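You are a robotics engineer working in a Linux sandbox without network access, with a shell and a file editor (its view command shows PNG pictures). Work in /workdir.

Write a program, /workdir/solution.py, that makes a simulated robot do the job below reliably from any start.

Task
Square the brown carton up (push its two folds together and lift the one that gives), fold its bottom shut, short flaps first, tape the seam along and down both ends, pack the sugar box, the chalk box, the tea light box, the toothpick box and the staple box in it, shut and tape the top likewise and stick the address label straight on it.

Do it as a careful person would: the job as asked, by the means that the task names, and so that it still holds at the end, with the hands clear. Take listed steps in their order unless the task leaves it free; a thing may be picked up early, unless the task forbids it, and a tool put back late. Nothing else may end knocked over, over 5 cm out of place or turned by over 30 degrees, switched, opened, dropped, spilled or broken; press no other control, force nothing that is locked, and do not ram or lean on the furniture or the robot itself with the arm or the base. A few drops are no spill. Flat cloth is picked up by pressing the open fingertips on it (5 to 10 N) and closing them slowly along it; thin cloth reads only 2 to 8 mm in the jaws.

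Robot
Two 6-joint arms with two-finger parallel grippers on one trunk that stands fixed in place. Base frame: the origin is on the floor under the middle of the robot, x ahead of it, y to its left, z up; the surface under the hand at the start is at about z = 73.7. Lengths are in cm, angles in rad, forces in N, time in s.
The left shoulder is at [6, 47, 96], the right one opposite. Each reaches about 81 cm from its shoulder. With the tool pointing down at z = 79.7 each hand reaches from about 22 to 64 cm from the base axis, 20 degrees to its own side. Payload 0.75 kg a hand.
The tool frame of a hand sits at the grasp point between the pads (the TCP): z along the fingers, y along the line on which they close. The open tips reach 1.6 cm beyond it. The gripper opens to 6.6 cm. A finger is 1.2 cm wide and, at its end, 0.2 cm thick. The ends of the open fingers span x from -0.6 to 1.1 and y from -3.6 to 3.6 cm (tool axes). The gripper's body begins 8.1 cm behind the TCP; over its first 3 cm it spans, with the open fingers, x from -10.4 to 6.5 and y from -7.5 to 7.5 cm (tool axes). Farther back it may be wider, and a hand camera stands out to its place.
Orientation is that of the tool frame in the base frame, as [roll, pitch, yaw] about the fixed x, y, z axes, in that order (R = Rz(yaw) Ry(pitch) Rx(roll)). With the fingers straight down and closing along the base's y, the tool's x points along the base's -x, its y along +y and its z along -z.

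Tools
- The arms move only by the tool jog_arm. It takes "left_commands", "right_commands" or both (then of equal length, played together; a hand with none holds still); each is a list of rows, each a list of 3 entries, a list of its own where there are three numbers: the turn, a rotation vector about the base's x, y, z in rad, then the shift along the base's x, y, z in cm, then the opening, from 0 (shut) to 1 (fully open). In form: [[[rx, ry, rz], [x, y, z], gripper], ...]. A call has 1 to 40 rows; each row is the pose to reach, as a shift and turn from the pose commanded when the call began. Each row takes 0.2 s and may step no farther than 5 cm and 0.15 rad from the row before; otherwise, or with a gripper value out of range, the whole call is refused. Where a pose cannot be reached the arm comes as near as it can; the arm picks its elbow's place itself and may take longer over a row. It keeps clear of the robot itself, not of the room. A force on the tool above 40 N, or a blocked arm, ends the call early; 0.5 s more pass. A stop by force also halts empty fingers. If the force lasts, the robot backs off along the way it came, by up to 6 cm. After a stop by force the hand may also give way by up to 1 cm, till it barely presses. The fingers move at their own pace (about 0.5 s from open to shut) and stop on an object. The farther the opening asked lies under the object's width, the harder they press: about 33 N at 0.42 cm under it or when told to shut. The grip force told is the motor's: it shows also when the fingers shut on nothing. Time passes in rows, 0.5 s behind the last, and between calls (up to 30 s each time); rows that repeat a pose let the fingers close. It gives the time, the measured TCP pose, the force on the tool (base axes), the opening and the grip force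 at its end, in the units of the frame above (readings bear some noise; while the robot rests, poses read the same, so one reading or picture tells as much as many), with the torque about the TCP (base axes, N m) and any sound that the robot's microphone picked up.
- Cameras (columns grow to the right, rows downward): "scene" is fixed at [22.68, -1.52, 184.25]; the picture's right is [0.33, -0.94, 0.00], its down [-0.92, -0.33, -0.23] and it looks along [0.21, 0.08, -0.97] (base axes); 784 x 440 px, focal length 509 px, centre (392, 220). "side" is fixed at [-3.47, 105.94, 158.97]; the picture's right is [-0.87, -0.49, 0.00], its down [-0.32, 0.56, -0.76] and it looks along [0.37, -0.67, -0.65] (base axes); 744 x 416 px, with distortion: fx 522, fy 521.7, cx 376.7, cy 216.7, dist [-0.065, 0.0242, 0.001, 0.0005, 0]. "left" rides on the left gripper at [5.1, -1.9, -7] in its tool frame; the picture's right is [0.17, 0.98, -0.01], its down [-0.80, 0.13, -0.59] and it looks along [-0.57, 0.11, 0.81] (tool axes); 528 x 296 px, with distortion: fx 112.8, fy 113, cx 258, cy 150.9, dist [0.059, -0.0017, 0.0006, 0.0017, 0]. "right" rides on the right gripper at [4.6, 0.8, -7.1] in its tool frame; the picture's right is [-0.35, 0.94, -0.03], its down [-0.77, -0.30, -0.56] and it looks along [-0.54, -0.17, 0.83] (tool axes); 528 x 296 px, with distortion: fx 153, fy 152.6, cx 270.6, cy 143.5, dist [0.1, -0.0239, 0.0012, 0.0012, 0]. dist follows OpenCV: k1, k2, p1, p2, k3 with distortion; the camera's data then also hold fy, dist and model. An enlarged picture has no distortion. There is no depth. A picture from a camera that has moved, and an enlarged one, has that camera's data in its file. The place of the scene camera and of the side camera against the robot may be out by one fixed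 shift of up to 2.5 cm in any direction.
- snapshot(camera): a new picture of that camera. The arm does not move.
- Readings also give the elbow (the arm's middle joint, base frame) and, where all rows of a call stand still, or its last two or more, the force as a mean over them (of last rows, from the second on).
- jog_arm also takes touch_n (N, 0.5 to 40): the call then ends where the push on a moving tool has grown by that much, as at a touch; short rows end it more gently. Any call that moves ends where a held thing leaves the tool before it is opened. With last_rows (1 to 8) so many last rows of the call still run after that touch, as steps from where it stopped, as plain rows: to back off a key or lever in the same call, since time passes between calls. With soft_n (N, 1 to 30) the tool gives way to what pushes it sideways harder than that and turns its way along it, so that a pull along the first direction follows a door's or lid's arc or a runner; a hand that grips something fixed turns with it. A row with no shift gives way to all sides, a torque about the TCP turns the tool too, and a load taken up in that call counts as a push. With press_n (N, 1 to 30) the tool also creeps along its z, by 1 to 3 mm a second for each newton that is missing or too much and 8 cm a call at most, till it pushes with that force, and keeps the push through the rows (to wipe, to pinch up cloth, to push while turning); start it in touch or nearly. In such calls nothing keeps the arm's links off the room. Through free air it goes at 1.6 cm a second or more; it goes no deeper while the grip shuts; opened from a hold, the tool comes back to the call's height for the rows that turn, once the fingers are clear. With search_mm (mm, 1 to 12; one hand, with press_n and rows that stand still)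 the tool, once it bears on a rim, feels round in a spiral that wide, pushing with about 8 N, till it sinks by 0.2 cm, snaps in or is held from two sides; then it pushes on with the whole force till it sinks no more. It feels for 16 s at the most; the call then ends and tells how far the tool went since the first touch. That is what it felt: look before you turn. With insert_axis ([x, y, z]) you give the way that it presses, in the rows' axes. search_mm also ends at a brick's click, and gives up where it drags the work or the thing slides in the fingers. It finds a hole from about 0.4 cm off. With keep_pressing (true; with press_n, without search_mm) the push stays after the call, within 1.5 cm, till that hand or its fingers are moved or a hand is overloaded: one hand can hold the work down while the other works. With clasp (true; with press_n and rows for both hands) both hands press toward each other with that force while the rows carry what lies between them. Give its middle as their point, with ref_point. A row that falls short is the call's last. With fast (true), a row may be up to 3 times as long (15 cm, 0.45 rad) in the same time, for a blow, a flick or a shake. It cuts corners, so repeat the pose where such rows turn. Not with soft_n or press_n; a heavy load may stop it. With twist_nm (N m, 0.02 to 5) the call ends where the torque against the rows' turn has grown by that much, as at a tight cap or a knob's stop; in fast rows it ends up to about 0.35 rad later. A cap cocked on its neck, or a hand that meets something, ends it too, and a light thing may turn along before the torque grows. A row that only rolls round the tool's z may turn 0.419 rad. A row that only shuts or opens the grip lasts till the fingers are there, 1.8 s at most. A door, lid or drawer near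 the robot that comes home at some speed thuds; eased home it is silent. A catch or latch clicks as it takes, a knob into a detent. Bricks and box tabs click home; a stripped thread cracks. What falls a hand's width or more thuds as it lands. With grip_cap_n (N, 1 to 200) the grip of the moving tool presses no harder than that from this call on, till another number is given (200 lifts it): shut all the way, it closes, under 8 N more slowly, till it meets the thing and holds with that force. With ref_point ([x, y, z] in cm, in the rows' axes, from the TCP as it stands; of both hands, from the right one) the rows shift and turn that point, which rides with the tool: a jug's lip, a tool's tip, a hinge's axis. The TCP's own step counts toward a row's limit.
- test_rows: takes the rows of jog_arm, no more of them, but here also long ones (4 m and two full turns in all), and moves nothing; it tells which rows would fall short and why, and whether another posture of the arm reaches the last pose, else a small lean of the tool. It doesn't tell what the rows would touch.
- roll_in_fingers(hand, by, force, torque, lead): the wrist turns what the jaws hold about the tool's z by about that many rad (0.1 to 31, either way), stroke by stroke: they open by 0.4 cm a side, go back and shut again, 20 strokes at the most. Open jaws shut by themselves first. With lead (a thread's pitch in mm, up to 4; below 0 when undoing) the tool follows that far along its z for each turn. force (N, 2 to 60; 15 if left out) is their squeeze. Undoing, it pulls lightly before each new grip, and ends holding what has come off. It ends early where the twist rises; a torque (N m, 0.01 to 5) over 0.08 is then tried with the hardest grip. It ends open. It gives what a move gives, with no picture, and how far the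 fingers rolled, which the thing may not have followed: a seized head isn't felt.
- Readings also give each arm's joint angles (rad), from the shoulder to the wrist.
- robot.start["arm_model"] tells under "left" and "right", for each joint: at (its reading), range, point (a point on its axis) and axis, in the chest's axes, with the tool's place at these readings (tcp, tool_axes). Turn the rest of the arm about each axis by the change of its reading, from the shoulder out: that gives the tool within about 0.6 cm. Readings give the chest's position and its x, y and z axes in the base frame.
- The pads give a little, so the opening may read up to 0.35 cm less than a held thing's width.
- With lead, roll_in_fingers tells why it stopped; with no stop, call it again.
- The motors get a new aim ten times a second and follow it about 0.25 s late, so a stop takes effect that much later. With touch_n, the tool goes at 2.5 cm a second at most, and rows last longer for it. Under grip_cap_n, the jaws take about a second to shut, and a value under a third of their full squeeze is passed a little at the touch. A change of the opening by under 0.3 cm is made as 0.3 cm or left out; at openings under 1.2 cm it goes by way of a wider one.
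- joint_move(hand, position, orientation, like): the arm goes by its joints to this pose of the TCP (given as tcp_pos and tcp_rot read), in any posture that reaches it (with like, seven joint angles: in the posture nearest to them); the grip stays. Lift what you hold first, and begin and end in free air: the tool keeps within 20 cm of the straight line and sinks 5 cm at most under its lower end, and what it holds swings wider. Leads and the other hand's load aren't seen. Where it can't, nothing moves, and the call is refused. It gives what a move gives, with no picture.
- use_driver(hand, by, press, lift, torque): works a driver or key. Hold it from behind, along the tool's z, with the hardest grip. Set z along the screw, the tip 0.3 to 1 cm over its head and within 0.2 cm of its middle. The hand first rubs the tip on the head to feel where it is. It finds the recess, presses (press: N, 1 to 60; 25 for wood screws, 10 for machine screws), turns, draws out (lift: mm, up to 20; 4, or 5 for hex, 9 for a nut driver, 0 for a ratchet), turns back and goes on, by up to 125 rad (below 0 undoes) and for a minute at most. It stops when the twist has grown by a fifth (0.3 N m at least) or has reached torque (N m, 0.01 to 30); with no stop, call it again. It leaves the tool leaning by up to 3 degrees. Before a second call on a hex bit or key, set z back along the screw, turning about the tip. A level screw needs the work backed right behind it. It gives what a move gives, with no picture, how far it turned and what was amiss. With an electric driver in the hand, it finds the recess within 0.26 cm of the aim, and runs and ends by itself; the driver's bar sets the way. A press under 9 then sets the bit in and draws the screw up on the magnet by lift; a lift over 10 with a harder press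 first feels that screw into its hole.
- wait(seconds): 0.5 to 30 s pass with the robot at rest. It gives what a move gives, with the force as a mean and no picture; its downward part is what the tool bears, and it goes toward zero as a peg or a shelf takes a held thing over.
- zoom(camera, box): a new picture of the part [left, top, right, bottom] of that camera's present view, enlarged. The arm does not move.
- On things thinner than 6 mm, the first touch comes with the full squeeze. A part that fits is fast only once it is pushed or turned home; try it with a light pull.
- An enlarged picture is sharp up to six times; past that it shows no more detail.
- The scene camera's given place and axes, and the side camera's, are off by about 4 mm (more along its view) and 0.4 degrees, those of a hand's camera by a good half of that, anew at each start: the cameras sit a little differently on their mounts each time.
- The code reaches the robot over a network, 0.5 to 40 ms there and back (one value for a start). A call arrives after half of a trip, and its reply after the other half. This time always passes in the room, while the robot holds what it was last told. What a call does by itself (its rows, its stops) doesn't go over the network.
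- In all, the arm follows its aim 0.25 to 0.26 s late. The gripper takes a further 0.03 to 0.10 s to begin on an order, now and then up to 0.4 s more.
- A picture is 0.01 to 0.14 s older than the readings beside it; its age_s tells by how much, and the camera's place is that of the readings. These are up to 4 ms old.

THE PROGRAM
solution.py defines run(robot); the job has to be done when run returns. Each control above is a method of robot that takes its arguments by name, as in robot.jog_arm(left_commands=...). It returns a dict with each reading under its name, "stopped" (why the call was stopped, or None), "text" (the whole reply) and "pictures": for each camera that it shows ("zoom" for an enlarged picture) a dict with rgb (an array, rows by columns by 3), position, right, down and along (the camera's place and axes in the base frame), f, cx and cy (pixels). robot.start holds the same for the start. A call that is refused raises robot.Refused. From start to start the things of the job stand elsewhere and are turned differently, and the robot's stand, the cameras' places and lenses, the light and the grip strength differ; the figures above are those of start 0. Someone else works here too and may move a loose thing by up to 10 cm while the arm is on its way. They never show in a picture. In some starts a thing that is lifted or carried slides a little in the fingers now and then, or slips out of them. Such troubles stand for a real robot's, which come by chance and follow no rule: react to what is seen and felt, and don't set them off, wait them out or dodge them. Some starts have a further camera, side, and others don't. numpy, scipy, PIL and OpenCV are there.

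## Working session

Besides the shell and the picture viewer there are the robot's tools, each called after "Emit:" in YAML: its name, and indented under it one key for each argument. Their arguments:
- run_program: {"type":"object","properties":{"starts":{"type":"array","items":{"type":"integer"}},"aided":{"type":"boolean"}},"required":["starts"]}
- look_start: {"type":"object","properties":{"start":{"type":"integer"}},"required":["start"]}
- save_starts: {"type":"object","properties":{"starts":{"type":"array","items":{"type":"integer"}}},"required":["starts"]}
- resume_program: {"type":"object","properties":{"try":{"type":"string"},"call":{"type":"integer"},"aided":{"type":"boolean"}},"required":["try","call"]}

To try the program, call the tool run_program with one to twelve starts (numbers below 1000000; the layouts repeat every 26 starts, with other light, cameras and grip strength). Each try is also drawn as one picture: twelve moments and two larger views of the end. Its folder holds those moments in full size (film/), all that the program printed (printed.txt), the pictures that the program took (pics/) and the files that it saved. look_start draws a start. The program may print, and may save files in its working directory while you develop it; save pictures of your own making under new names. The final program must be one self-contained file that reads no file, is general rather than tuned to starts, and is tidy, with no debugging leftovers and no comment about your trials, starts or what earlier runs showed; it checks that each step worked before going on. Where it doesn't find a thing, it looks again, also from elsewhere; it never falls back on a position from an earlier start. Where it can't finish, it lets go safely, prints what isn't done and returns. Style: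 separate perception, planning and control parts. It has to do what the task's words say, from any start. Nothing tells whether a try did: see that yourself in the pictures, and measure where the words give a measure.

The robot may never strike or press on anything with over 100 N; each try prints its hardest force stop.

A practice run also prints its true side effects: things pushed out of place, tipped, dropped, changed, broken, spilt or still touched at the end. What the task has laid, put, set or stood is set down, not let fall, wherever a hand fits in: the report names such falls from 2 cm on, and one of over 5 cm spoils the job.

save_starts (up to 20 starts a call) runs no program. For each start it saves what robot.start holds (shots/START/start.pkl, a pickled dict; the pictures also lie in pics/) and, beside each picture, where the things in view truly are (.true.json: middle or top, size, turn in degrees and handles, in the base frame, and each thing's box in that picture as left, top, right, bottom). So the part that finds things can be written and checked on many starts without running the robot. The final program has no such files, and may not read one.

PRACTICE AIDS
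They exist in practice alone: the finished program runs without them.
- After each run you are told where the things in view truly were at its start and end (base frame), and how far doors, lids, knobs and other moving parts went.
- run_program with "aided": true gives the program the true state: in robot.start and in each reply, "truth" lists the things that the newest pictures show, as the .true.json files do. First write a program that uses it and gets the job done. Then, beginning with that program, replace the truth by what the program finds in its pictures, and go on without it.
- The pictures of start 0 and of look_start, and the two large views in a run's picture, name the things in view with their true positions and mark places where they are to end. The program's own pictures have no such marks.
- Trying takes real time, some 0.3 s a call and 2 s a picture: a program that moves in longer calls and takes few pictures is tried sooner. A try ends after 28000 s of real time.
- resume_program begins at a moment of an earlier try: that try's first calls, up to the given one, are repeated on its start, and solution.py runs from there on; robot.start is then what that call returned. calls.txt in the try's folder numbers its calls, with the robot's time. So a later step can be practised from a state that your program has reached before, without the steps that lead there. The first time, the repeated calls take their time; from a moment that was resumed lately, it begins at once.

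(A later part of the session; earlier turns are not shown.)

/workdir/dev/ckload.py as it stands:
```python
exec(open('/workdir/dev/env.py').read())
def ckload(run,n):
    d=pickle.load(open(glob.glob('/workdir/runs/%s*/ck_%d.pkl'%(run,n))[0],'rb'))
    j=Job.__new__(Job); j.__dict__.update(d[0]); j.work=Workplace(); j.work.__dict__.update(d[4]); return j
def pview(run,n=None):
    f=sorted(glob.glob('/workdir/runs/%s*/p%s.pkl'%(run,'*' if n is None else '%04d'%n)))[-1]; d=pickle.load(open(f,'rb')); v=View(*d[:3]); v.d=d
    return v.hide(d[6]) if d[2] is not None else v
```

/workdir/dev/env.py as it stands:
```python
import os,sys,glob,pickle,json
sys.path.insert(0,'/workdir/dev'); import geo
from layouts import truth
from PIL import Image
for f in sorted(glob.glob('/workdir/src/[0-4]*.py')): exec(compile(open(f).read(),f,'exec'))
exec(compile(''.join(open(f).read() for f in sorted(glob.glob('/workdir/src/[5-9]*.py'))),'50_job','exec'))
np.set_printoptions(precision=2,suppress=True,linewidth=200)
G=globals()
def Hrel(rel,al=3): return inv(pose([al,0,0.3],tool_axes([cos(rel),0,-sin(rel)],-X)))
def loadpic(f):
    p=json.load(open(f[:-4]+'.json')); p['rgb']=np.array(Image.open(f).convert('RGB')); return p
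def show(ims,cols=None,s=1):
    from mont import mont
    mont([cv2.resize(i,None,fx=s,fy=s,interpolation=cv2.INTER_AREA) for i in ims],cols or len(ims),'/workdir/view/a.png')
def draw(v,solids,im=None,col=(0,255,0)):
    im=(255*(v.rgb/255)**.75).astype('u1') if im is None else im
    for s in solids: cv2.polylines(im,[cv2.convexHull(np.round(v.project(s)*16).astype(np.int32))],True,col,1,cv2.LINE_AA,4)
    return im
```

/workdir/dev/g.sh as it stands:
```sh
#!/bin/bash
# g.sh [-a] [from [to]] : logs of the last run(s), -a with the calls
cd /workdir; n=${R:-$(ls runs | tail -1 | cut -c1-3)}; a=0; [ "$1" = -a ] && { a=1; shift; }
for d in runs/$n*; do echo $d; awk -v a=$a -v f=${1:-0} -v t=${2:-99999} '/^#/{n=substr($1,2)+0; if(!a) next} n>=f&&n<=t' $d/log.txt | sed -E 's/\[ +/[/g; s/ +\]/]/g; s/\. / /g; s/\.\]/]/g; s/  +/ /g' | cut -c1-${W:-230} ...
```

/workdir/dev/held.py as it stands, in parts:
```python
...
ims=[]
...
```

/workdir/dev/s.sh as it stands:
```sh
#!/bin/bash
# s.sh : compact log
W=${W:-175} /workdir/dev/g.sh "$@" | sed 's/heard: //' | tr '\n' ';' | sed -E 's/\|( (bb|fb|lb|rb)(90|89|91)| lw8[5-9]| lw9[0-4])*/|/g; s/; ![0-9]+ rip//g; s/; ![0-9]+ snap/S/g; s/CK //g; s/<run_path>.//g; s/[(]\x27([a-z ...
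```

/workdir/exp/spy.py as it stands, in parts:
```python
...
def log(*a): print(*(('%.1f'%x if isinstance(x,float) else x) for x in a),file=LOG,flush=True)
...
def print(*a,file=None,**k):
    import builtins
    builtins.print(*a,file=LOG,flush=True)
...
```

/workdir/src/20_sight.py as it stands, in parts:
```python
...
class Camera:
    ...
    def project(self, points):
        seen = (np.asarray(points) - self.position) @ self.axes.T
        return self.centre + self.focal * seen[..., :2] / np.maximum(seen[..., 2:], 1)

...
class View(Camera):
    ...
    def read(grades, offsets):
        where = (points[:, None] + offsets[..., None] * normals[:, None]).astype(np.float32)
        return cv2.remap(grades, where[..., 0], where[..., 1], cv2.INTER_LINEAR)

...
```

```bash
cd /workdir && dev/s.sh
```

```text
runs/113_start10;calibrate 65;w 31.6;Trying again: a fingertip went over its fold.;w 35.8;w 33.8; fit#145 [0.5 -3.5] 2 [2] | ;square_up 145;MOVED#158 brown carton [51.8 -2.2 74.8] [30.1 -5.1 87.2];[1 76 1 80] lb82 rb80;[46 85 57 85] ;shut_bottom 192;-rRR;-rRRR;-----RRR;-rR_S;tape_bottom 279; fit#281 [4.8 -2.6] -20 [-1 0 0 0 0] err -1.1 -1.6 88 | ft-3 lb90 lw87; fit#283 [4.8 -2.6] -20 [-1 0 0 0 0] err -1.1 -1.6 88 | ft-3 lb90 lw87; fit#293 [8.8 -0.3] -1 [2] err -5.6 -5.1 89 | ; fit#295 None | C[39.1 -5.2 85.4] -2 87;Trying again: the carton does not lie square.; fit#299 [0.4 6.8] -27 [0 0 0 0 0] err -0.8 -5.5 89 | ; fit#301 [-1.1 3.8] -27 [-6 0 0 0 0] err -0.8 -2.1 88 | ; fit#303 [-0 3.3] -1 [0 0 0 0 0] err -0.8 -5.5 89 | bt3 fb90 ft-3 lb90 lw87; fit#313 [8.9 -0.1] -2 [1] err -5.6 -5.2 89 | ; fit#315 [8.9 -2.3] -3 [-5] err -5.6 -3.2 90 | ;Trying again: a flap was missed.; fit#325 [3.2 0.3] -6 [-7] err -5.5 -3.6 89 | ;Trying again: a flap was missed.; fit#335 [4.3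 -0.8] 0 [-2] err -5.5 -3.0 90 | ;FAIL [steps fill stand_up persist upend grip_flaps check] Halt: a flap was missed
runs/113_start13;calibrate 69;w 33.3;Trying again: a fingertip went over its fold.;Trying again: the tape gun lies in the way and has no room to go to.;Trying again: the tape gun lies in the way and has no room to go to.;Trying again: the tape gun lies in the way and has no room to go to.;Trying again: the tape gun lies in the way and has no room to go to.;Trying again: the tape gun lies in the way and has no room to go to.;Trying again: the tape gun lies in the way and has no room to go to.;Trying again: the tape gun lies in the way and has no room to go to.;Trying again: the tape gun lies in the way and has no room to go to.;Trying again: the tape gun lies in the way and has no room to go to.;Trying again: the tape gun lies in the way and has no room to go to.;Trying again: the tape gun lies in the way and has no room to go to.;Trying again: the tape gun lies in the way and has no room to go to.;Trying again: the tape gun lies in the way and has no room to go to.;Trying again: the tape gun lies in the way and has no room to go to.;Trying again: the tape gun lies in the way and has no room to go to.;Trying again: the tape gun lies in the way and has no room to go to.;Trying again: the tape gun lies in the way and has no room to go to.;Trying again: the tape gun lies in the way and has no room to go to.;Trying again: the tape gun lies in the way and has no room to go to.;Trying again: the tape gun lies in the way and has no room to go to.;Trying again: the tape gun lies in the way and has no room to go to.;Trying again: the tape gun lies in the way and has no room to go to.;Trying again: the tape gun lies in the way and has no room to go to.;Trying again: the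 tape gun lies in the way and has no room to go to.;FAIL [steps square_up persist attempt open_carton touch_folds persist] Halt: the tape gu
runs/113_start19;calibrate 68;w 35.1;w 32.2;Trying again: the carton did not open.;Trying again: the tape gun lies in the way and has no room to go to.;Trying again: the tape gun lies in the way and has no room to go to.;Trying again: the tape gun lies in the way and has no room to go to.;Trying again: the tape gun lies in the way and has no room to go to.;Trying again: the tape gun lies in the way and has no room to go to.;Trying again: the tape gun lies in the way and has no room to go to.;Trying again: the tape gun lies in the way and has no room to go to.;Trying again: the tape gun lies in the way and has no room to go to.;Trying again: the tape gun lies in the way and has no room to go to.;Trying again: the tape gun lies in the way and has no room to go to.;Trying again: the tape gun lies in the way and has no room to go to.;Trying again: the tape gun lies in the way and has no room to go to.;Trying again: the tape gun lies in the way and has no room to go to.;Trying again: the tape gun lies in the way and has no room to go to.;Trying again: the tape gun lies in the way and has no room to go to.;Trying again: the tape gun lies in the way and has no room to go to.;Trying again: the tape gun lies in the way and has no room to go to.;Trying again: the tape gun lies in the way and has no room to go to.;Trying again: the tape gun lies in the way and has no room to go to.;Trying again: the tape gun lies in the way and has no room to go to.;Trying again: the tape gun lies in the way and has no room to go to.;Trying again: the tape gun lies in the way and has no room to go to.;Trying again: the tape gun lies in the way and has no room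 to go to.;Trying again: the tape gun lies in the way and has no room to go to.;FAIL [steps square_up persist attempt open_carton touch_folds persist] Halt: the tape gu
runs/113_start21;calibrate 64;SLID#83 toothpick box [-0.5 0.3 -0];MOVED#91 chalk box [58.6 3.4 75] [52.7 8.3 75];w 36.0;w 36.0;Trying again: the fold did not come up.; !138 thud;w 36.0;w 33.9; fit#180 [0.4 -4.9] 1 [1] | ;square_up 180;MOVED#194 brown carton [46.6 -14.2 74] [30.6 -5.4 86.5];[0 70 1 70] lb81 rb78;[66 85 53 85] ;shut_bottom 228;-r_R;r-RRR;-----RRR;r-RRS;tape_bottom 311; !342 stopped in row 4 (right hand): the force on the tool passed its limit at 54 N (the reading;Trying again: stopped in row 4 (right hand): the force on the tool passed its limit at 54 N (the readings are from after the stop).; fit#351 [-2 0.3] 2 [3 0 1 19 0] err -0.2 -0.0 -0 | ;SLID#376 toothpick box [0.7 -0.3 -0];SLID#399 tea light box [0.6 -0.4 0];SLID#427 sugar box [0.4 -0.3 -0];SLID#445 chalk box [0.4 -0.3 0.1];SLID#462 staple box [0.4 -0.4 0.1];fill 468;[-2 66 -54 75] bt-56 lt79 rt78; !489 left hand out of reach, approached as far as the arm can: row 2 (row 2: the arm would meet the robot's body; short by 0.3 cm and 0.105 rad) [-1.35, 0.42, 2.23, 2.16, 0.8;Trying again: an arm fell short of its pose.; fit#498 [-0.6 1.6] 10 [2 6 15 2 13] err -0.0 0.0 -0 | ; fit#508 [-0.7 -1.8] 4 [-2 -9 0 28 0] err 2.1 1.3 -1 | bt-56 ft34 lb90 lt88 lw88 rt82;[-9 70 -30 70] bt-56 ft34 lt88 rt82; !509 left hand out of reach, approached as far as the arm can: row 3 (row 3: joint 6 at its end (1 is at the shoulder); short by 2.0 cm and 0.0 rad) [-1.46, 0.27, 1.63, 0.43,;Trying again: an arm fell short of its pose.; fit#517 [2.2 1.2] -0 [2 8 17 3 14] err -0.1 0.1 -0 | ; fit#528 [-0.8 -1.6] 4 [-1 -5 0 24 0] err 1.8 1.2 -1 | bt-56 ft34 lb90 lt88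 lw88 rt82;[-5 70 -34 70] bt-56 ft34 lt88 rt82; !537 left hand out of reach, approached as far as the arm can: row 1 (row 1: the arm would meet the robot's body; short by 0.3 cm and 0.087 rad) [-1.48, 0.51, 1.98, -1.55, -1;FAIL [steps shut_top fold_flaps persist attempt fold_long_flaps go] FellShort: an arm fe
runs/113_start3;calibrate 65;w 33.4;Trying again: a fingertip went over its fold.;w 36.1;w 34.1; fit#147 [0.2 -3.7] -0 [2] | ;square_up 147; fit#169 [0.7 4.3] 1 [-6 9 0 -9 -19] err -0.8 1.8 0 | lb36 lw85 rb6;[9 70 -9 51] lb36 rb6; !178 stopped in row 9 (left hand): the arm was blocked; the commanded pose is now the measured ;Trying again: stopped in row 9 (left hand): the arm was blocked.; fit#188 [-2.5 -1.8] 10 [-3 6 -30 -7 -11] err -0.3 1.9 -0 | ; !190 left hand out of reach, approached as far as the arm can: row 3 (row 3: joint 6 at its end (1 is at the shoulder); short by 1.6 cm and 0.017 rad) [-1.33, 0.29, 1.46, 0.3;Trying again: an arm fell short of its pose.; fit#199 [-0 0] -0 [-3 6 -30 -7 -10] err -0.3 1.9 -0 | ; !201 left hand out of reach, approached as far as the arm can: row 3 (row 3: joint 6 at its end (1 is at the shoulder); short by 1.6 cm and 0.017 rad) [-1.33, 0.29, 1.46, 0.3;FAIL [steps shut_bottom fold_flaps persist attempt fold_short_flaps move] FellShort: an 
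runs/113_start8;calibrate 67;MOVED#68 sugar box [36.2 35 75] [32.4 32.2 75];w 35.9;w 33.8; fit#114 [0.6 -2.9] 2 [2] | ;square_up 114;[-2 53 0 57] lb89 rb78;[51 85 55 85] ;shut_bottom 161; !178 stopped in row 14 (right hand): the held thing left the tool; the commanded pose is now th;Trying again: stopped in row 14 (right hand): the held thing left the tool.;Trying again: the tape gun is nowhere to be seen.;FAIL [steps tape_bottom persist tape_seam take_gun lift_gun first] Halt: the tape gun is ;
```

```bash
cd /workdir && cat > dev/c.sh <<'E'
#!/bin/bash
# c.sh run from to : calls, short
R=$1 W=${W:-260} /workdir/dev/g.sh -a $2 $3 | tail -n +2 | sed -E 's/( (bb|fb|lb|rb)(90|89|91))//g; s/ lw(8[6-9]|9[0-4])//; s/approached as far as the arm can: //; s/; the commanded pose is now the measured pose//; s/ \(1 is at the shoulder\)//; s/([ [])-?0\.?([] ])/\10\2/g; s/([ [-])0\./\1./g'
E
chmod +x dev/c.sh; for r in 113_start3 113_start13 113_start10 109_start3; do n=$(grep -B1 -m1 '^w ' runs/$r/log.txt | head -1 | cut -d' ' -f1 | tr -d '#'); echo $r; dev/c.sh $r $((n-14)) $((n)) | sed -E 's/ o [0-9.]+//g; s/ e \[[^]]*\]//g' | awk -F'|' '{if($2==p) print $1; else print $0; p=$2}'; done
```

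```text
113_start3
#82 l [32 19.2 81.1] F [1 0 2] r [51.5 -9.2 81.9] F [-6 -5 1] | lw2 C[39 9.3 74] -56 0
#84 l [32 19.3 74.6] F [-2 2 2] r [51.4 -9.5 75.4] F [-2 -2 2] 
#85 l [32.1 19.2 74.2] F [-2 2 3] r [51.4 -9.5 75] F [-6 -3 4] 
#86 l [32.1 19.2 74.2] F [-11 12 18] r [51.5 -9.4 75.1] F [-6 -4 8] 
#87 l [32.2 19.2 74.2] F [-1 1 0] r [51.3 -9.5 75.1] F [-7 -5 1] 
#88 l [32.2 19.1 74.4] F [2 -1 -3] r [51.4 -9.4 75.4] F [-4 -3 0] 
#89 r [51.4 -9.4 75.5] F [7 4 -4] 
#90 l [32.3 19.1 74.4] F [1 -1 -3] r [51.5 -9.3 76] F [9 6 -3] 
#91 l [32.9 18.2 74.2] F [-4 5 3] r [51.5 -9 76.1] F [6 1 -1] | lw2 C[39.3 9 74] -57 0
#92 l [33 18.1 74.3] F [1 -1 0] r [49.9 -6.9 76.8] F [-6 -5 1] | lw2 C[39.4 8.8 74] -57 0
w 33.4
Trying again: a fingertip went over its fold.
113_start13
#90 l [45.6 17.8 81.4] F [-4 3 2] r [44.8 -16.9 82.6] F [-4 -4 1] | lw2 C[45.8 6.3 74.5] -92 0
#92 l [45.5 17.9 75.3] F [2 0 2] r [44.6 -16.9 76] F [1 0 2] 
#93 l [45.4 17.9 74.8] F [-1 1 3] r [44.5 -16.9 75.5] F [0 0 3] 
#94 l [45.3 18 74.4] F [-3 2 2] r [44.3 -16.8 75.2] F [-4 -3 6] 
#95 l [45.4 17.9 74.4] F [-8 5 10] r [44.4 -16.8 75.2] F [-7 -4 14] 
#96 l [45.4 17.9 74.4] F [-2 3 6] r [44.4 -16.8 75.2] F [-2 -1 4] 
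#97 l [45.3 17.9 74.3] F [-1 1 -2] r [44.3 -16.8 75.2] F [4 2 -3] 
#98 l [45.4 17.9 74.5] F [4 -2 -2] r [44.4 -16.8 75.6] F [4 2 -4] 
#99 l [45.5 17.9 74.7] F [5 -2 -2] r [44.3 -16.9 75.8] F [3 1 -4] 
#100 r [44.2 -16.9 75.8] F [1 0 -4] 
#101 r [44.2 -16.9 76.1] F [0 0 -4] 
#102 r [44.2 -16.9 76.3] F [0 -1 -4] 
#103 l [44.5 16.4 74.8] F [0 0 -1] r [43.2 -15.2 76.4] F [-1 -1 -1] | lw2 C[45.5 5.5 74.5] -91 0
#104 l [43.8 15.6 74.9] F [1 2 -2] r [42.5 -14.5 76.3] F [5 3 -1] | lw2 C[45.2 4.7 74.6] -89 1
w 33.3
Trying again: a fingertip went over its fold.
113_start10
#84 l [47.2 25.5 81.6] F [0 -1 1] r [53.7 -8.1 82.5] F [-8 -5 0] | lw2
#86 l [47.1 25.4 75.1] F [0 0 1] r [53.7 -8.2 76.1] F [2 1 2] | lw2 C[47.9 13.5 74.8] -78 0
#87 l [47.1 25.5 74.8] F [0 0 3] r [53.7 -8.2 75.8] F [2 1 1] 
#88 l [47 25.5 74.5] F [-1 0 2] r [53.7 -8.2 75.4] F [1 1 2] 
#89 l [46.9 25.5 74.2] F [-7 3 9] r [53.7 -8.2 75.3] F [1 0 6] 
#90 r [53.7 -8.1 75.3] F [-5 -3 11] 
#91 l [46.9 25.5 74.2] F [-4 1 3] r [53.7 -8.3 75.3] F [-5 -4 3] 
#92 l [46.9 25.4 74.3] F [4 0 -3] r [53.7 -8.3 75.5] F [6 4 -1] 
#93 l [47 25.5 74.6] F [4 0 -4] r [53.5 -8.3 75.4] F [10 7 -1] 
#94 r [53.4 -8.4 75.5] F [1 1 -3] 
#95 r [53.4 -8.3 75.8] F [2 2 -4] 
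#96 r [53.5 -8.3 76.3] F [9 6 -2] 
#97 l [46.2 23.7 74.6] F [0 0 -1] r [52.8 -7 76.5] F [5 3 -1] | lw2 C[47.8 12.8 74.8] -77 0
#98 l [45.7 22.7 74.8] F [-3 1 0] r [51.4 -5 77] F [-7 -5 0] | lw2 C[47.7 12 74.9] -76 0
w 31.6
Trying again: a fingertip went over its fold.
109_start3
#86 l [31.9 19.1 81] F [1 -1 2] r [51.4 -9.1 81.8] F [-6 -4 0] | lw2 C[39 9.3 74] -56 0
#88 l [31.8 19.2 74.6] F [-1 1 2] r [51.1 -9.4 75.1] F [-8 -5 2] 
#89 l [31.8 19.2 74.2] F [-2 2 3] r [51.2 -9.4 75.2] F [-10 -8 8] 
#90 l [31.9 19.1 74.1] F [-10 10 14] 
#91 l [32 19.1 74.1] F [0 -1 0] r [51.1 -9.4 75.2] F [-6 -4 1] 
#92 l [32.1 19.1 74.1] F [2 -1 -3] r [51.2 -9.3 75.6] F [-4 -2 0] 
#93 l [32 19.1 74.2] F [1 0 -4] r [51.3 -9.3 75.8] F [9 6 -3] 
#94 r [51.1 -9.4 75.9] F [2 2 -4] 
#95 r [51.1 -9.4 76.2] F [1 1 -4] 
#96 l [32.7 18.3 74.1] F [-5 6 2] r [51.1 -8.9 76.3] F [6 1 -1] | lw2 C[39.3 9.1 74] -57 0
#97 l [32.8 18.3 74.1] F [2 -2 0] r [49.7 -7.2 76.4] F [-6 -4 1] | lw2 C[39.3 9 74] -57 0
w 33.8
Trying again: a fingertip went over its fold.
```

```bash
cd /workdir; grep -h -E "^w |over its fold|did not come up|did not open" runs/10*/log.txt runs/11*/log.txt | tr '\n' ' ' | sed 's/Trying again: //g; s/a fingertip went over its fold./OVER/g; s/the fold did not come up./LOW/g'
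```

```text
FAIL [('steps', 2139), ('square_up', 1568), ('check', 1331)] <run_path>.Halt: the carton did not open w 32.0 w 30.0 FAIL [('steps', 2176), ('square_up', 1581), ('check', 1346)] <run_path>.Halt: the carton did not open w 36.0 w 31.9 FAIL [('steps', 2176), ('square_up', 1581), ('check', 1346)] <run_path>.Halt: the carton did not open w 36.0 w 31.4 FAIL [('steps', 2176), ('square_up', 1581), ('check', 1346)] <run_path>.Halt: the carton did not open w 35.8 w 33.9 w 35.9 w 33.9 w 36.1 w 34.2 w 35.9 w 35.9 LOW w 35.9 w 34.0 w 33.8 OVER w 36.1 w 33.9 w 35.9 w 34.0 w 31.6 OVER w 35.8 w 33.8 w 33.3 OVER w 35.1 w 32.2 the carton did not open. w 36.0 w 36.0 LOW w 36.0 w 33.9 w 33.4 OVER w 36.1 w 34.1 w 35.9 w 33.8 
```

```bash
cd /workdir && cat > dev/folds.py <<'E'
import re,glob,sys
for f in sorted(g for p in sys.argv[1:] for g in glob.glob('/workdir/runs/%s*/log.txt'%p)):
    touch={}; last={}; hist=[]; out=''; k=0
    for l in open(f):
        if l.startswith('#'):
            for h,p,F in re.findall(r' ([lr]) \[(.*?)\] e \[.*?\] F \[(.*?)\]',l):
                z,fz=float(p.split()[2]),int(F.split()[2]); last[h]=z
                if z>80: touch.pop(h,None); k=0
                elif fz>7 and h not in touch: touch[h]=z
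            hist.append(dict(last))
        elif l.startswith('w ') and len(touch)==2:
            if k==0: out+='\n  '+' '.join(h+'/'.join('%.1f'%(x[h]-touch[h]) for x in hist[-3:]) for h in 'lr')
            out+=l[1:-1]; k+=1
    if out: print(f.split('/')[3],out.replace('\n',' |'))
E
python3 dev/folds.py 10 11; dev/c.sh 113_start19 103 116 | sed -E 's/ o [0-9.]+//g'
```

```text
108_start10  |  l0.4/0.5/0.6 r1.7/1.7/1.8 32.0
108_start19  |  l0.2/0.3/0.3 r1.0/1.1/1.1 36.0
108_start3  |  l0.2/0.2/0.2 r1.2/1.0/0.8 36.0
108_start8  |  l0.2/0.1/0.3 r1.0/1.0/0.9 35.8
109_start10  |  l0.3/0.3/0.3 r1.0/1.0/0.9 35.9
109_start19  |  l0.2/0.1/0.2 r1.1/1.0/1.0 36.1
109_start21  |  l0.3/0.3/0.5 r1.0/1.0/1.0 35.9 |  l0.2/0.0/0.1 r0.8/0.8/0.7 35.9
109_start3  |  l0.1/0.0/0.0 r1.0/1.1/1.2 33.8 |  l0.3/0.3/0.3 r0.9/0.8/1.1 36.1
109_start8  |  l0.2/0.2/0.4 r1.0/1.0/0.9 35.9
113_start10  |  l0.4/0.4/0.6 r1.0/1.2/1.7 31.6 |  l0.4/0.4/0.5 r0.8/1.0/1.0 35.8
113_start13  |  l0.3/0.4/0.5 r1.1/1.2/1.1 33.3
113_start19  |  l0.1/0.0/0.2 r1.1/1.1/1.3 35.1
113_start21  |  l0.2/0.2/0.2 r1.0/1.0/1.0 36.0 |  l0.1/0.1/0.2 r0.7/0.7/0.7 36.0
113_start3  |  l0.2/0.0/0.1 r0.9/1.0/1.7 33.4 |  l0.4/0.3/0.3 r0.9/1.0/0.8 36.1
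113_start8  |  l0.3/0.3/0.5 r1.1/1.0/0.9 35.9
#103 r [40.8 -3.6 90.8] e [-.9 .5 -.2] F [2 0 3] | lw2 C[43.9 4.2 75.1] -63 0
#104 r [40.8 -3.5 90.3] e [-.8 .6 -.3] F [0 -1 2] | lw2 C[43.9 4.2 75.1] -63 0
#105 r [40.8 -3.6 90] e [-.9 .5 -.3] F [2 1 2] | lw2 C[43.9 4.2 75.1] -63 0
#106 r [40.8 -3.6 89.5] e [-.9 .5 -.4] F [2 1 2] | lw2 C[43.9 4.2 75.1] -63 0
#107 r [40.8 -3.5 89.5] e [-.8 .6 -.1] F [2 1 2] | lw2 C[43.9 4.2 75.1] -63 0
#108 r [40.7 -3.5 89.1] e [-1 .6 -.1] F [1 1 2] | lw2 C[43.9 4.2 75.1] -63 0
#109 l [42.3 4.9 90.6] e [-.1 0 0] F [1 -1 2] | lw2 C[43.9 4.2 75] -63 0
#110 l [42.3 4.8 90.3] e [-.1 0 .1] F [1 0 2] | lw2 C[43.9 4.2 75] -63 0
#111 l [42.3 4.8 89.9] e [-.2 -.1 0] F [1 0 1] | lw2 C[43.9 4.2 75] -63 0
#112 l [42.3 4.8 89.6] e [-.2 -.1 .1] F [0 0 3] | lw2 C[43.9 4.2 75] -63 0
#113 l [42.3 4.8 89.3] e [-.1 -.1 .1] F [2 0 2] | lw2 C[43.9 4.2 75] -63 0
#114 l [42.2 4.8 88.8] e [-.2 -.1 0] F [0 0 2] | lw2 C[43.9 4.2 75] -63 0
#115 l [42.3 4.8 88.4] e [-.2 -.1 -.1] F [1 0 2] | lw2 C[43.9 4.2 75] -63 0
#116 l [42.3 4.8 88.2] e [-.1 0 -0] F [1 -1 2] | lw2 C[43.9 4.2 75] -63 0
```

```bash
cd /workdir && dev/c.sh 113_start8 172 186 | sed 's/|.*//'; cat > /tmp/a.py <<'E'
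exec(open('/workdir/dev/ckload.py').read())
ps=sorted(int(f[-8:-4]) for f in glob.glob('/workdir/runs/113_start8/p0*.pkl')); ims=[]
for p in ([x for x in ps if x<171][-1],[x for x in ps if x>180][0]):
    v=pview('113_start8',p); t=v.d[3]['red tape gun']; print(p,t); c=v.project(np.array(t['centre'])).astype(int); ims.append(np.ascontiguousarray(draw(v,[])[c[1]-200:c[1]+200,c[0]-250:c[0]+250]))
show(ims)
E
python3 /tmp/a.py
```

```text
#172 r [39.1 -23.9 81.8] e [-.2 0 -.2] F [-2 -3 -1] o 4.8 
#173 r [39.2 -23.8 81.8] e [0 .1 -.1] F [0 0 0] o 4.8 
#175 r [40.6 -23.9 76.3] e [.4 .1 .5] F [-3 -2 2] o 4.8 
#176 r [41 -23.8 74.6] e [.5 .3 .5] F [-3 -1 2] o 4.8 
#177 r [41 -23.8 74.5] e [.6 .3 .5] F [-2 -1 1] o 2.2 
#178 r [41.3 -24 95.5] e [.4 .2 -4.8] F [0 0 0] o .0 
 !178 stopped in row 14 (right hand): the held thing left the tool; the commanded pose is now th
#179 
Trying again: stopped in row 14 (right hand): the held thing left the tool.
#180 l [9.9 75.9 106] e [-.1 -.1 0] F [0 0 0] o 1.5 r [41.3 -24.2 95.5] e [.1 0 .1] F [2 2 0] o .0 
#181 l [9.9 75.9 106] e [-.1 -.1 0] F [0 0 1] o 2.0 
#182 r [41.2 -24.1 95.4] e [0 .1 0] F [1 1 -1] o 2.0 
#183 r [38.9 -23.6 101.8] e [.1 -.1 0] F [1 0 -3] o 2.0 
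#184 r [11.5 -76.1 105.9] e [1.5 -.1 -.1] F [1 -1 -2] o 2.0 
#185 r [9.9 -76 106] e [-.1 0 0] F [0 0 -2] o 2.0 
168 {'name': 'red tape gun', 'centre': [44.7, -23.9, 76.1], 'size': [30.7, 12.5, 5.8], 'yaw': -18.0, 'tilt': 0, 'foot_top_z': [73.2, 79.0], 'handles': [[35.3, -22.7, 76.1]]}
186 {'name': 'red tape gun', 'centre': [35.7, -18.7, 78.1], 'size': [30.7, 12.5, 5.8], 'yaw': -7.0, 'tilt': 90, 'foot_top_z': [66.8, 89.5], 'handles': [[26.4, -17.5, 76.4]]}
  File "/tmp/a.py", line 5, in <module>
    show(ims)
    ~~~~^^^^^
  File "<string>", line 14, in show
cv2.error: OpenCV(4.12.0) /io/opencv/modules/imgproc/src/resize.cpp:4208: error: (-215:Assertion failed) !ssize.empty() in function 'resize'
```

View /workdir/view/a.png

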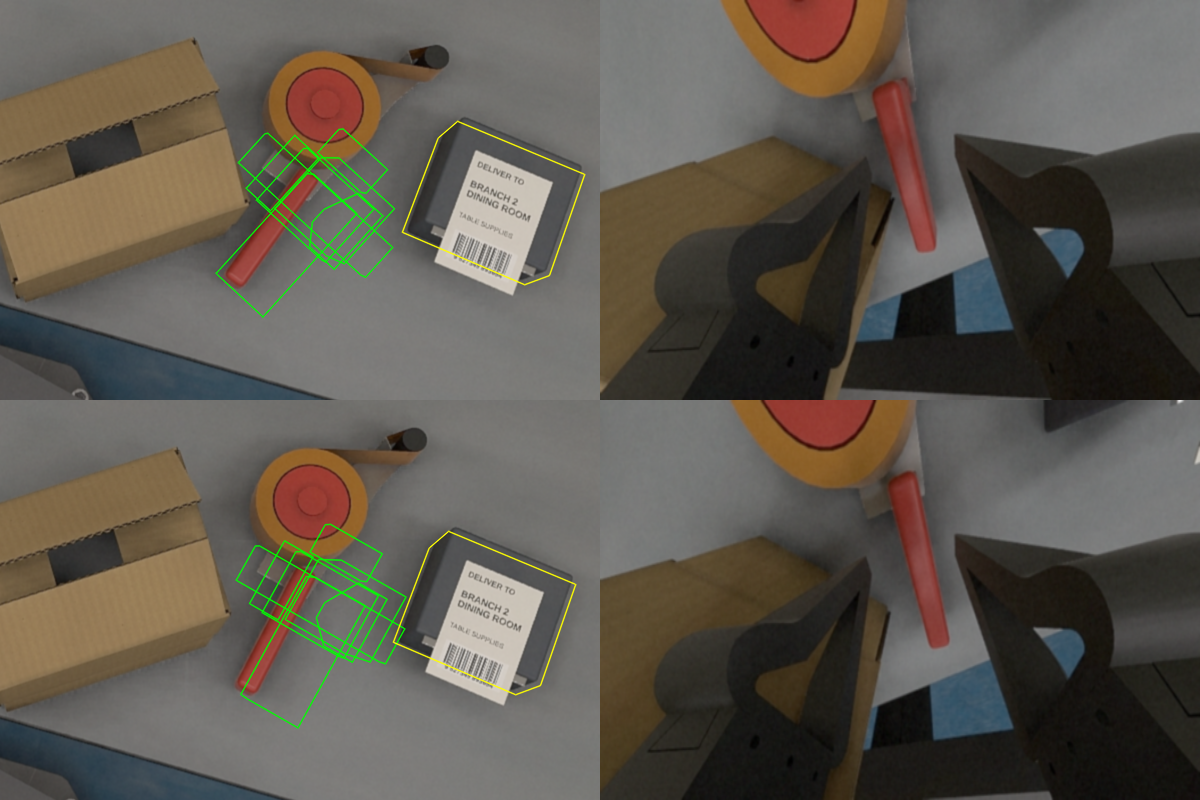

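```bash
cd /workdir && cat >> dev/env.py <<'E'
os.system('rm -f /workdir/view/a.png')
def crop(v,im,p,w=250,h=200):
    c=v.project(np.array(p)).astype(int); return cv2.getRectSubPix(im,(2*w,2*h),(float(c[0]),float(c[1])))
E
sed -i 's/ims.append(np.ascont.*$/ims.append(crop(v,draw(v,[]),t["centre"]))/' /tmp/a.py; python3 /tmp/a.py >/dev/null; grep -l "held thing left" runs/*/log.txt runs/*/printed.txt | tr '\n' ' '; echo; grep -B1 -h "^  !.*held thing left" runs/*/log.txt | grep '^#' | cut -c1-60; for f in runs/09[1-9]* runs/1[01]*; do echo -n "$(basename $f):$(grep -c '^SLID' $f/log.txt)/$(grep -c '^MOVED.*box' $f/log.txt)/$(tail -n1 $f/calls.txt | awk '{print $1}') "; done
```

```text
runs/082_start18/log.txt runs/106_start8/log.txt runs/108_start21/log.txt runs/113_start8/log.txt 
#120 l [48.6 25.2 73.9] e [ 2.9 10.9 -0.8] F [0 0 0] o 0.0 r
#305 l [57.2 28.3 92.1] e [22.8 28.1 -3.3] F [ 4 -1  2] o 0.
#88 l [32.2 -5.  88.4] e [ -4.8 -40.    8.8] F [ 2 -4  0] o 
#178 r [ 41.3 -24.   95.5] e [ 0.4  0.2 -4.8] F [0 0 0] o 0.
091_start18:0/0/280 092_start18:0/0/284 093_start18:0/0/437 094_start18:0/0/472 095_start18:0/0/508 096_start18:0/0/566 097_start18:0/0/583 098_start18:0/0/592 099_start18:0/0/580 100_start18:0/0/603 101_start18:0/0/624 102_start18:0/0/596 103_start18:0/0/607 104_start18:0/0/667 105_start18:0/0/641 106_start16:1/6/510 106_start21:1/1/106 106_start3:1/0/119 106_start8:0/1/306 107_start21:0/0/10 108_start10:0/0/120 108_start19:0/0/117 108_start21:1/0/113 108_start3:0/0/122 108_start8:0/1/544 109_start10:0/0/262 109_start19:0/0/303 109_start21:1/1/204 109_start3:2/1/567 109_start8:1/1/513 110_start3:0/0/527 111_start3:0/0/540 112_start3:0/0/567 113_start10:0/0/338 113_start13:0/0/343 113_start19:0/0/345 113_start21:6/1/538 113_start3:0/0/203 113_start8:0/1/246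 
```

View /workdir/view/a.png

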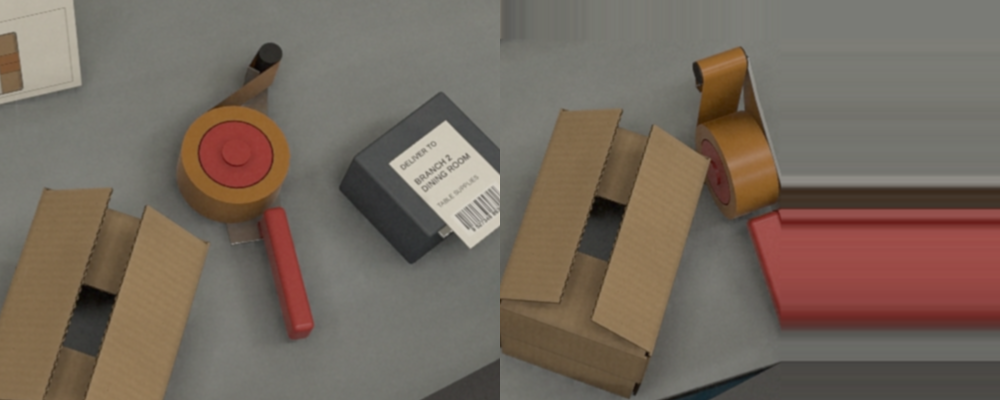

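```bash
cd /workdir && dev/c.sh 113_start3 155 168 | sed -E 's/ o [0-9.]+//g'; dev/c.sh 113_start10 261 279| sed -E 's/ o [0-9.]+//g';  dev/c.sh 113_start21 331 344| sed -E 's/ o [0-9.]+//g'; W=400 dev/c.sh 113_start21 482 489 | sed -E 's/ o [0-9.]+//g'
```

```text
#155 l [28.6 9.1 96.9] e [-.3 0 .2] F [0 -1 2] r [44.7 -6.6 96.8] e [.1 .1 .1] F [1 0 2] | lb-5 rb-3 C[31.1 -5.2 86.8] -43 90
#156 l [28.6 9.1 96.8] e [-.3 0 .1] F [0 -1 2] r [44.5 -6.5 96.6] e [0 .1 -.1] F [-1 0 1] | C[31 -5 86.5] -42 90
#157 l [28.7 9 100.6] e [-.1 -.1 0] F [0 -1 -3] r [44.6 -6.6 100.6] e [0 .1 .1] F [-6 -6 -3] | C[31 -5 86.5] -42 90
#158 l [10 75.8 105.9] e [0 -.2 -.1] F [-1 0 0] r [10 -75.9 105.8] e [0 .1 -.2] F [1 -5 2] | C[31 -5 86.5] -42 90
#160 l [26.7 9.1 100.4] e [0 -.1 .1] F [-2 5 -2] r [45.2 -7.5 100.3] e [-.1 .2 0] F [-6 -4 -2] | C[31 -5 86.5] -42 90
#161 l [26.5 9.1 95.8] e [-.1 0 -0] F [0 -1 2] r [45.2 -7.6 95.7] e [-.1 .1 -.1] F [0 1 2] | C[31 -5 86.5] -42 90
#162 l [29.9 5.7 95.1] e [-.5 -.1 -.2] F [-3 1 4] r [43.2 -5.6 95.2] e [1.5 -1.2 -.1] F [6 -3 6] | lb51 rb16 C[30.4 -4.8 86.5] -40 90
#163 l [31.8 4.6 90.6] e [-.1 .2 -.2] F [-2 1 7] r [40.4 -3.3 90.6] e [.3 -.3 -.2] F [-7 -6 -1] | lb36 rb7 C[26.5 -1.2 86.5] -42 90
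#164 l [30.9 5.3 89.1] e [-.1 .1 1.1] F [-6 9 17] r [41.3 -3.5 89.4] e [.4 .3 1.4] F [1 4 16] | bb2 lb39 lw85 rb13 C[26.5 -1.2 86.5] -41 90
#165 | bb2 lb39 lw85 rb13 C[26.5 -1.2 86.5] -41 90
#166 l [31.8 4.3 91.7] e [-.1 -.1 .1] F [4 -7 -1] r [40.1 -3 91.9] e [0 -0 .2] F [8 8 0] | lb36 lw85 rb6 C[26.4 -1.1 86.5] -41 90
#167 l [31.1 4.8 94.1] e [-.2 -.2 0] F [1 1 -3] r [40.8 -3.6 94.3] e [0 -.1 .2] F [6 6 1] | lb36 lw85 rb6 C[26.4 -1.1 86.5] -41 90
#168 l [29.1 6.6 101.2] e [-.1 -.2 .1] F [1 0 -2] r [42.7 -5.4 101.1] e [-.1 0 0] F [1 0 -3] | lb36 lw85 rb6 C[26.4 -1.1 86.5] -41 90
 fit#169 [.7 4.3] 1 [-6 9 0 -9 -19] err -.8 1.8 0 | lb36 lw85 rb6
[9 70 -9 51] lb36 rb6
#261 r [22.6 16.3 94.7] e [-.1 0 -.3] F [-2 -6 -2] | C[39.1 -13.6 87.2] -43 90
#262 r [24.7 15.6 94.4] e [1.8 -.6 -.7] F [0 5 -3] | C[39.3 -13.8 87.2] -43 90
#263 r [24.1 15 94.6] e [0 -.1 -.5] F [-2 9 -9] | C[39.3 -13.8 87.2] -43 90
 !263 heard: rip
#264 r [25.2 14.5 93] e [.9 -.4 -.4] F [-4 2 -1] | C[40.2 -14.5 87.2] -42 90
 !264 heard: rip
#265 r [24.9 14.2 91.5] e [.2 -.2 -.3] F [-4 2 -1] | C[40.2 -14.6 87.2] -42 90
-rR_
#266 r [22.5 16.3 91.4] e [-.2 0 -.5] F [0 -6 -2] | C[40.2 -14.6 87.2] -42 90
 !266 heard: rip
#267 l [44.6 -4.9 95.1] e [-.2 -.3 .1] F [1 -1 -4] | C[40.2 -14.6 87.2] -42 90
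#268 l [44.5 9.4 113.1] e [.1 0 .1] F [0 0 -3] | C[40.2 -14.6 87.2] -42 90
#269 l [10 75.9 105.9] e [0 -.1 -.1] F [1 5 2] | C[40.2 -14.6 87.2] -42 90
#270 r [36.4 7.4 105.2] e [.2 .1 -.4] F [-2 -5 -2] | C[40.2 -14.6 87.2] -42 90
 !270 heard: snap
#271 r [43.5 -31.3 115.1] e [0 0 -.6] F [6 2 -4] | C[40.2 -14.6 87.2] -42 90
#272 r [42.2 -31.9 106.4] e [0 -0 -.2] F [-4 -2 -7] | C[40.2 -14.6 87.2] -42 90
#273 r [58 -24.4 101.5] e [-.1 .1 -.3] F [-6 -4 -6] | C[40.2 -14.6 87.2] -42 90
#274 r [57.8 -24.5 87.3] e [-.3 -.1 -.4] F [1 1 -1] | C[40.2 -14.6 87.2] -42 90
#275 r [58.8 -24.1 77.7] e [1.9 -1.4 1.8] F [1 -3 -3] | bt3 ft-3 C[43.7 -13.7 90.9] -45 88
#276 r [57.2 -22.7 76.2] e [.3 -.1 .3] F [-2 -1 1] | ft-3 C[43.2 -11.4 85.4] 24 87
#277 r [56 -23.7 83.5] e [.1 0 .2] F [7 3 -1] | ft-3 C[43.2 -11.4 85.4] 24 87
#278 r [17.3 -77.7 104.4] e [7.3 -1.7 -1.6] F [2 -5 2] | C[43.2 -11.4 85.4] 24 87
#279 r [10 -75.9 106] e [0 .1 0] F [1 -5 2] | C[43.2 -11.4 85.4] 24 87
CK tape_bottom 279 t=585
#331 l [28.8 9.1 89.4] e [-.1 0 -0] F [1 -1 2] r [44.5 -6.9 89.5] e [0 -.2 .1] F [0 1 1] | lt-4 rt-4 C[41.3 5.4 79.4] -47 90
#332 l [28.8 9.1 89.4] e [0 0 0] F [0 2 0] r [44.5 -6.9 89.4] e [0 -.2 0] F [-1 -2 2] | C[41.4 5.3 79.1] -47 90
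#333 l [28.9 9 93.1] e [0 -0 -.1] F [0 -1 -4] r [44.7 -6.7 93.3] e [.1 0 .1] F [1 0 -3] | C[41.4 5.3 79.1] -47 90
#334 l [10 76 105.9] e [0 -0 -.1] F [1 1 2] r [10 -75.9 106] e [0 .1 0] F [1 -5 1] | C[41.4 5.3 79.1] -47 90
#336 l [41.2 6.7 95.1] e [-.3 -.2 -.1] F [-5 4 -2] | C[41.4 5.3 79.1] -47 90
#337 l [41.3 6.8 89.2] e [-.2 0 0] F [1 -2 3] | C[41.4 5.3 79.1] -47 90
#338 l [41.3 6.8 89] e [-.2 0 -.2] F [2 -2 1] | ft-3 C[40.9 4.8 79.1] -47 82
#339 r [31.1 -4 95.9] e [-.2 0 .2] F [-3 -6 -1] | ft-3 C[40.8 4.8 79.1] -47 81
#340 r [31.7 -3.7 91.2] e [.3 .3 1.4] F [2 2 17] | bt19 ft-11 C[40.7 4.7 79.1] -47 90
#341 l [40.7 6.3 89.1] e [-.7 -.5 -.1] F [-4 -1 5] r [28.2 -6.8 91.4] e [.5 .6 2.8] F [3 1 25] | bt-17 ft-12 C[40.7 4.7 79.1] -47 90
#342 l [40.3 5.9 89.2] e [-1.2 -.9 0] F [-2 -1 -2] r [27.5 -7.4 90.8] e [1.2 1.3 7.2] F [1 1 1] | bt-19 ft-12 C[40.2 4.3 79.1] -47 90
 !342 stopped in row 4 (right hand): the force on the tool passed its limit at 54 N (the reading
#343 | bt-18 ft-12 C[40.1 4.2 79.2] -47 90
#344 | bt-18 ft-11 C[40 4.2 79.1] -47 90
Trying again: stopped in row 4 (right hand): the force on the tool passed its limit at 54 N (the readings are from after the stop).
#482 l [27.9 14.5 94.1] e [0 -.1 0] F [0 -1 2] | bt-56 lt79 rt78 C[38.9 3.6 79.1] -45 90
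#483 l [30.3 12.3 92.5] e [-.1 .2 -.1] F [-2 4 2] r [30.2 -4.1 90.7] e [-.1 -.1 .1] F [1 0 3] | bt-56 lt79 rt78 C[38.9 3.6 79.1] -45 90
#484 l [33.5 9.1 90.1] e [-.1 .1 -.1] F [-1 3 4] | bt-56 lt79 rt78 C[38.9 3.6 79.1] -45 90
#485 l [33.6 9.1 90.1] e [0 .2 0] F [-1 4 1] | bt-56 lt79 rt78 C[38.9 3.6 79.1] -45 90
#486 r [30.1 -3.9 82.8] e [-.1 .1 .2] F [-5 -5 2] | bt-56 lt91 rt94 C[38.9 3.6 79.1] -45 90
#487 l [31 6.4 88.7] e [.4 .3 .1] F [0 3 2] | bt-56 ft40 lt91 rt94 C[39 3.6 79.1] -45 90
#488 l [29.8 5.1 87.1] e [.2 0 .4] F [-2 4 4] r [30.4 -4.1 92.5] e [.1 -.1 -.1] F [3 5 0] | bt-56 ft62 lt89 rt87 C[38.9 3.5 79.3] -45 90
#489 l [29.7 4.8 86.7] e [.3 0 1.2] F [0 4 6] | bt-56 ft67 lt89 rt87 C[38.9 3.5 79.3] -45 90
 !489 left hand out of reach, row 2 (row 2: the arm would meet the robot's body; short by .3 cm and .105 rad) [-1.35, .42, 2.23, 2.16, .84, 1.71] [.97, .3, 1.61, .22, .96, -.09]
```

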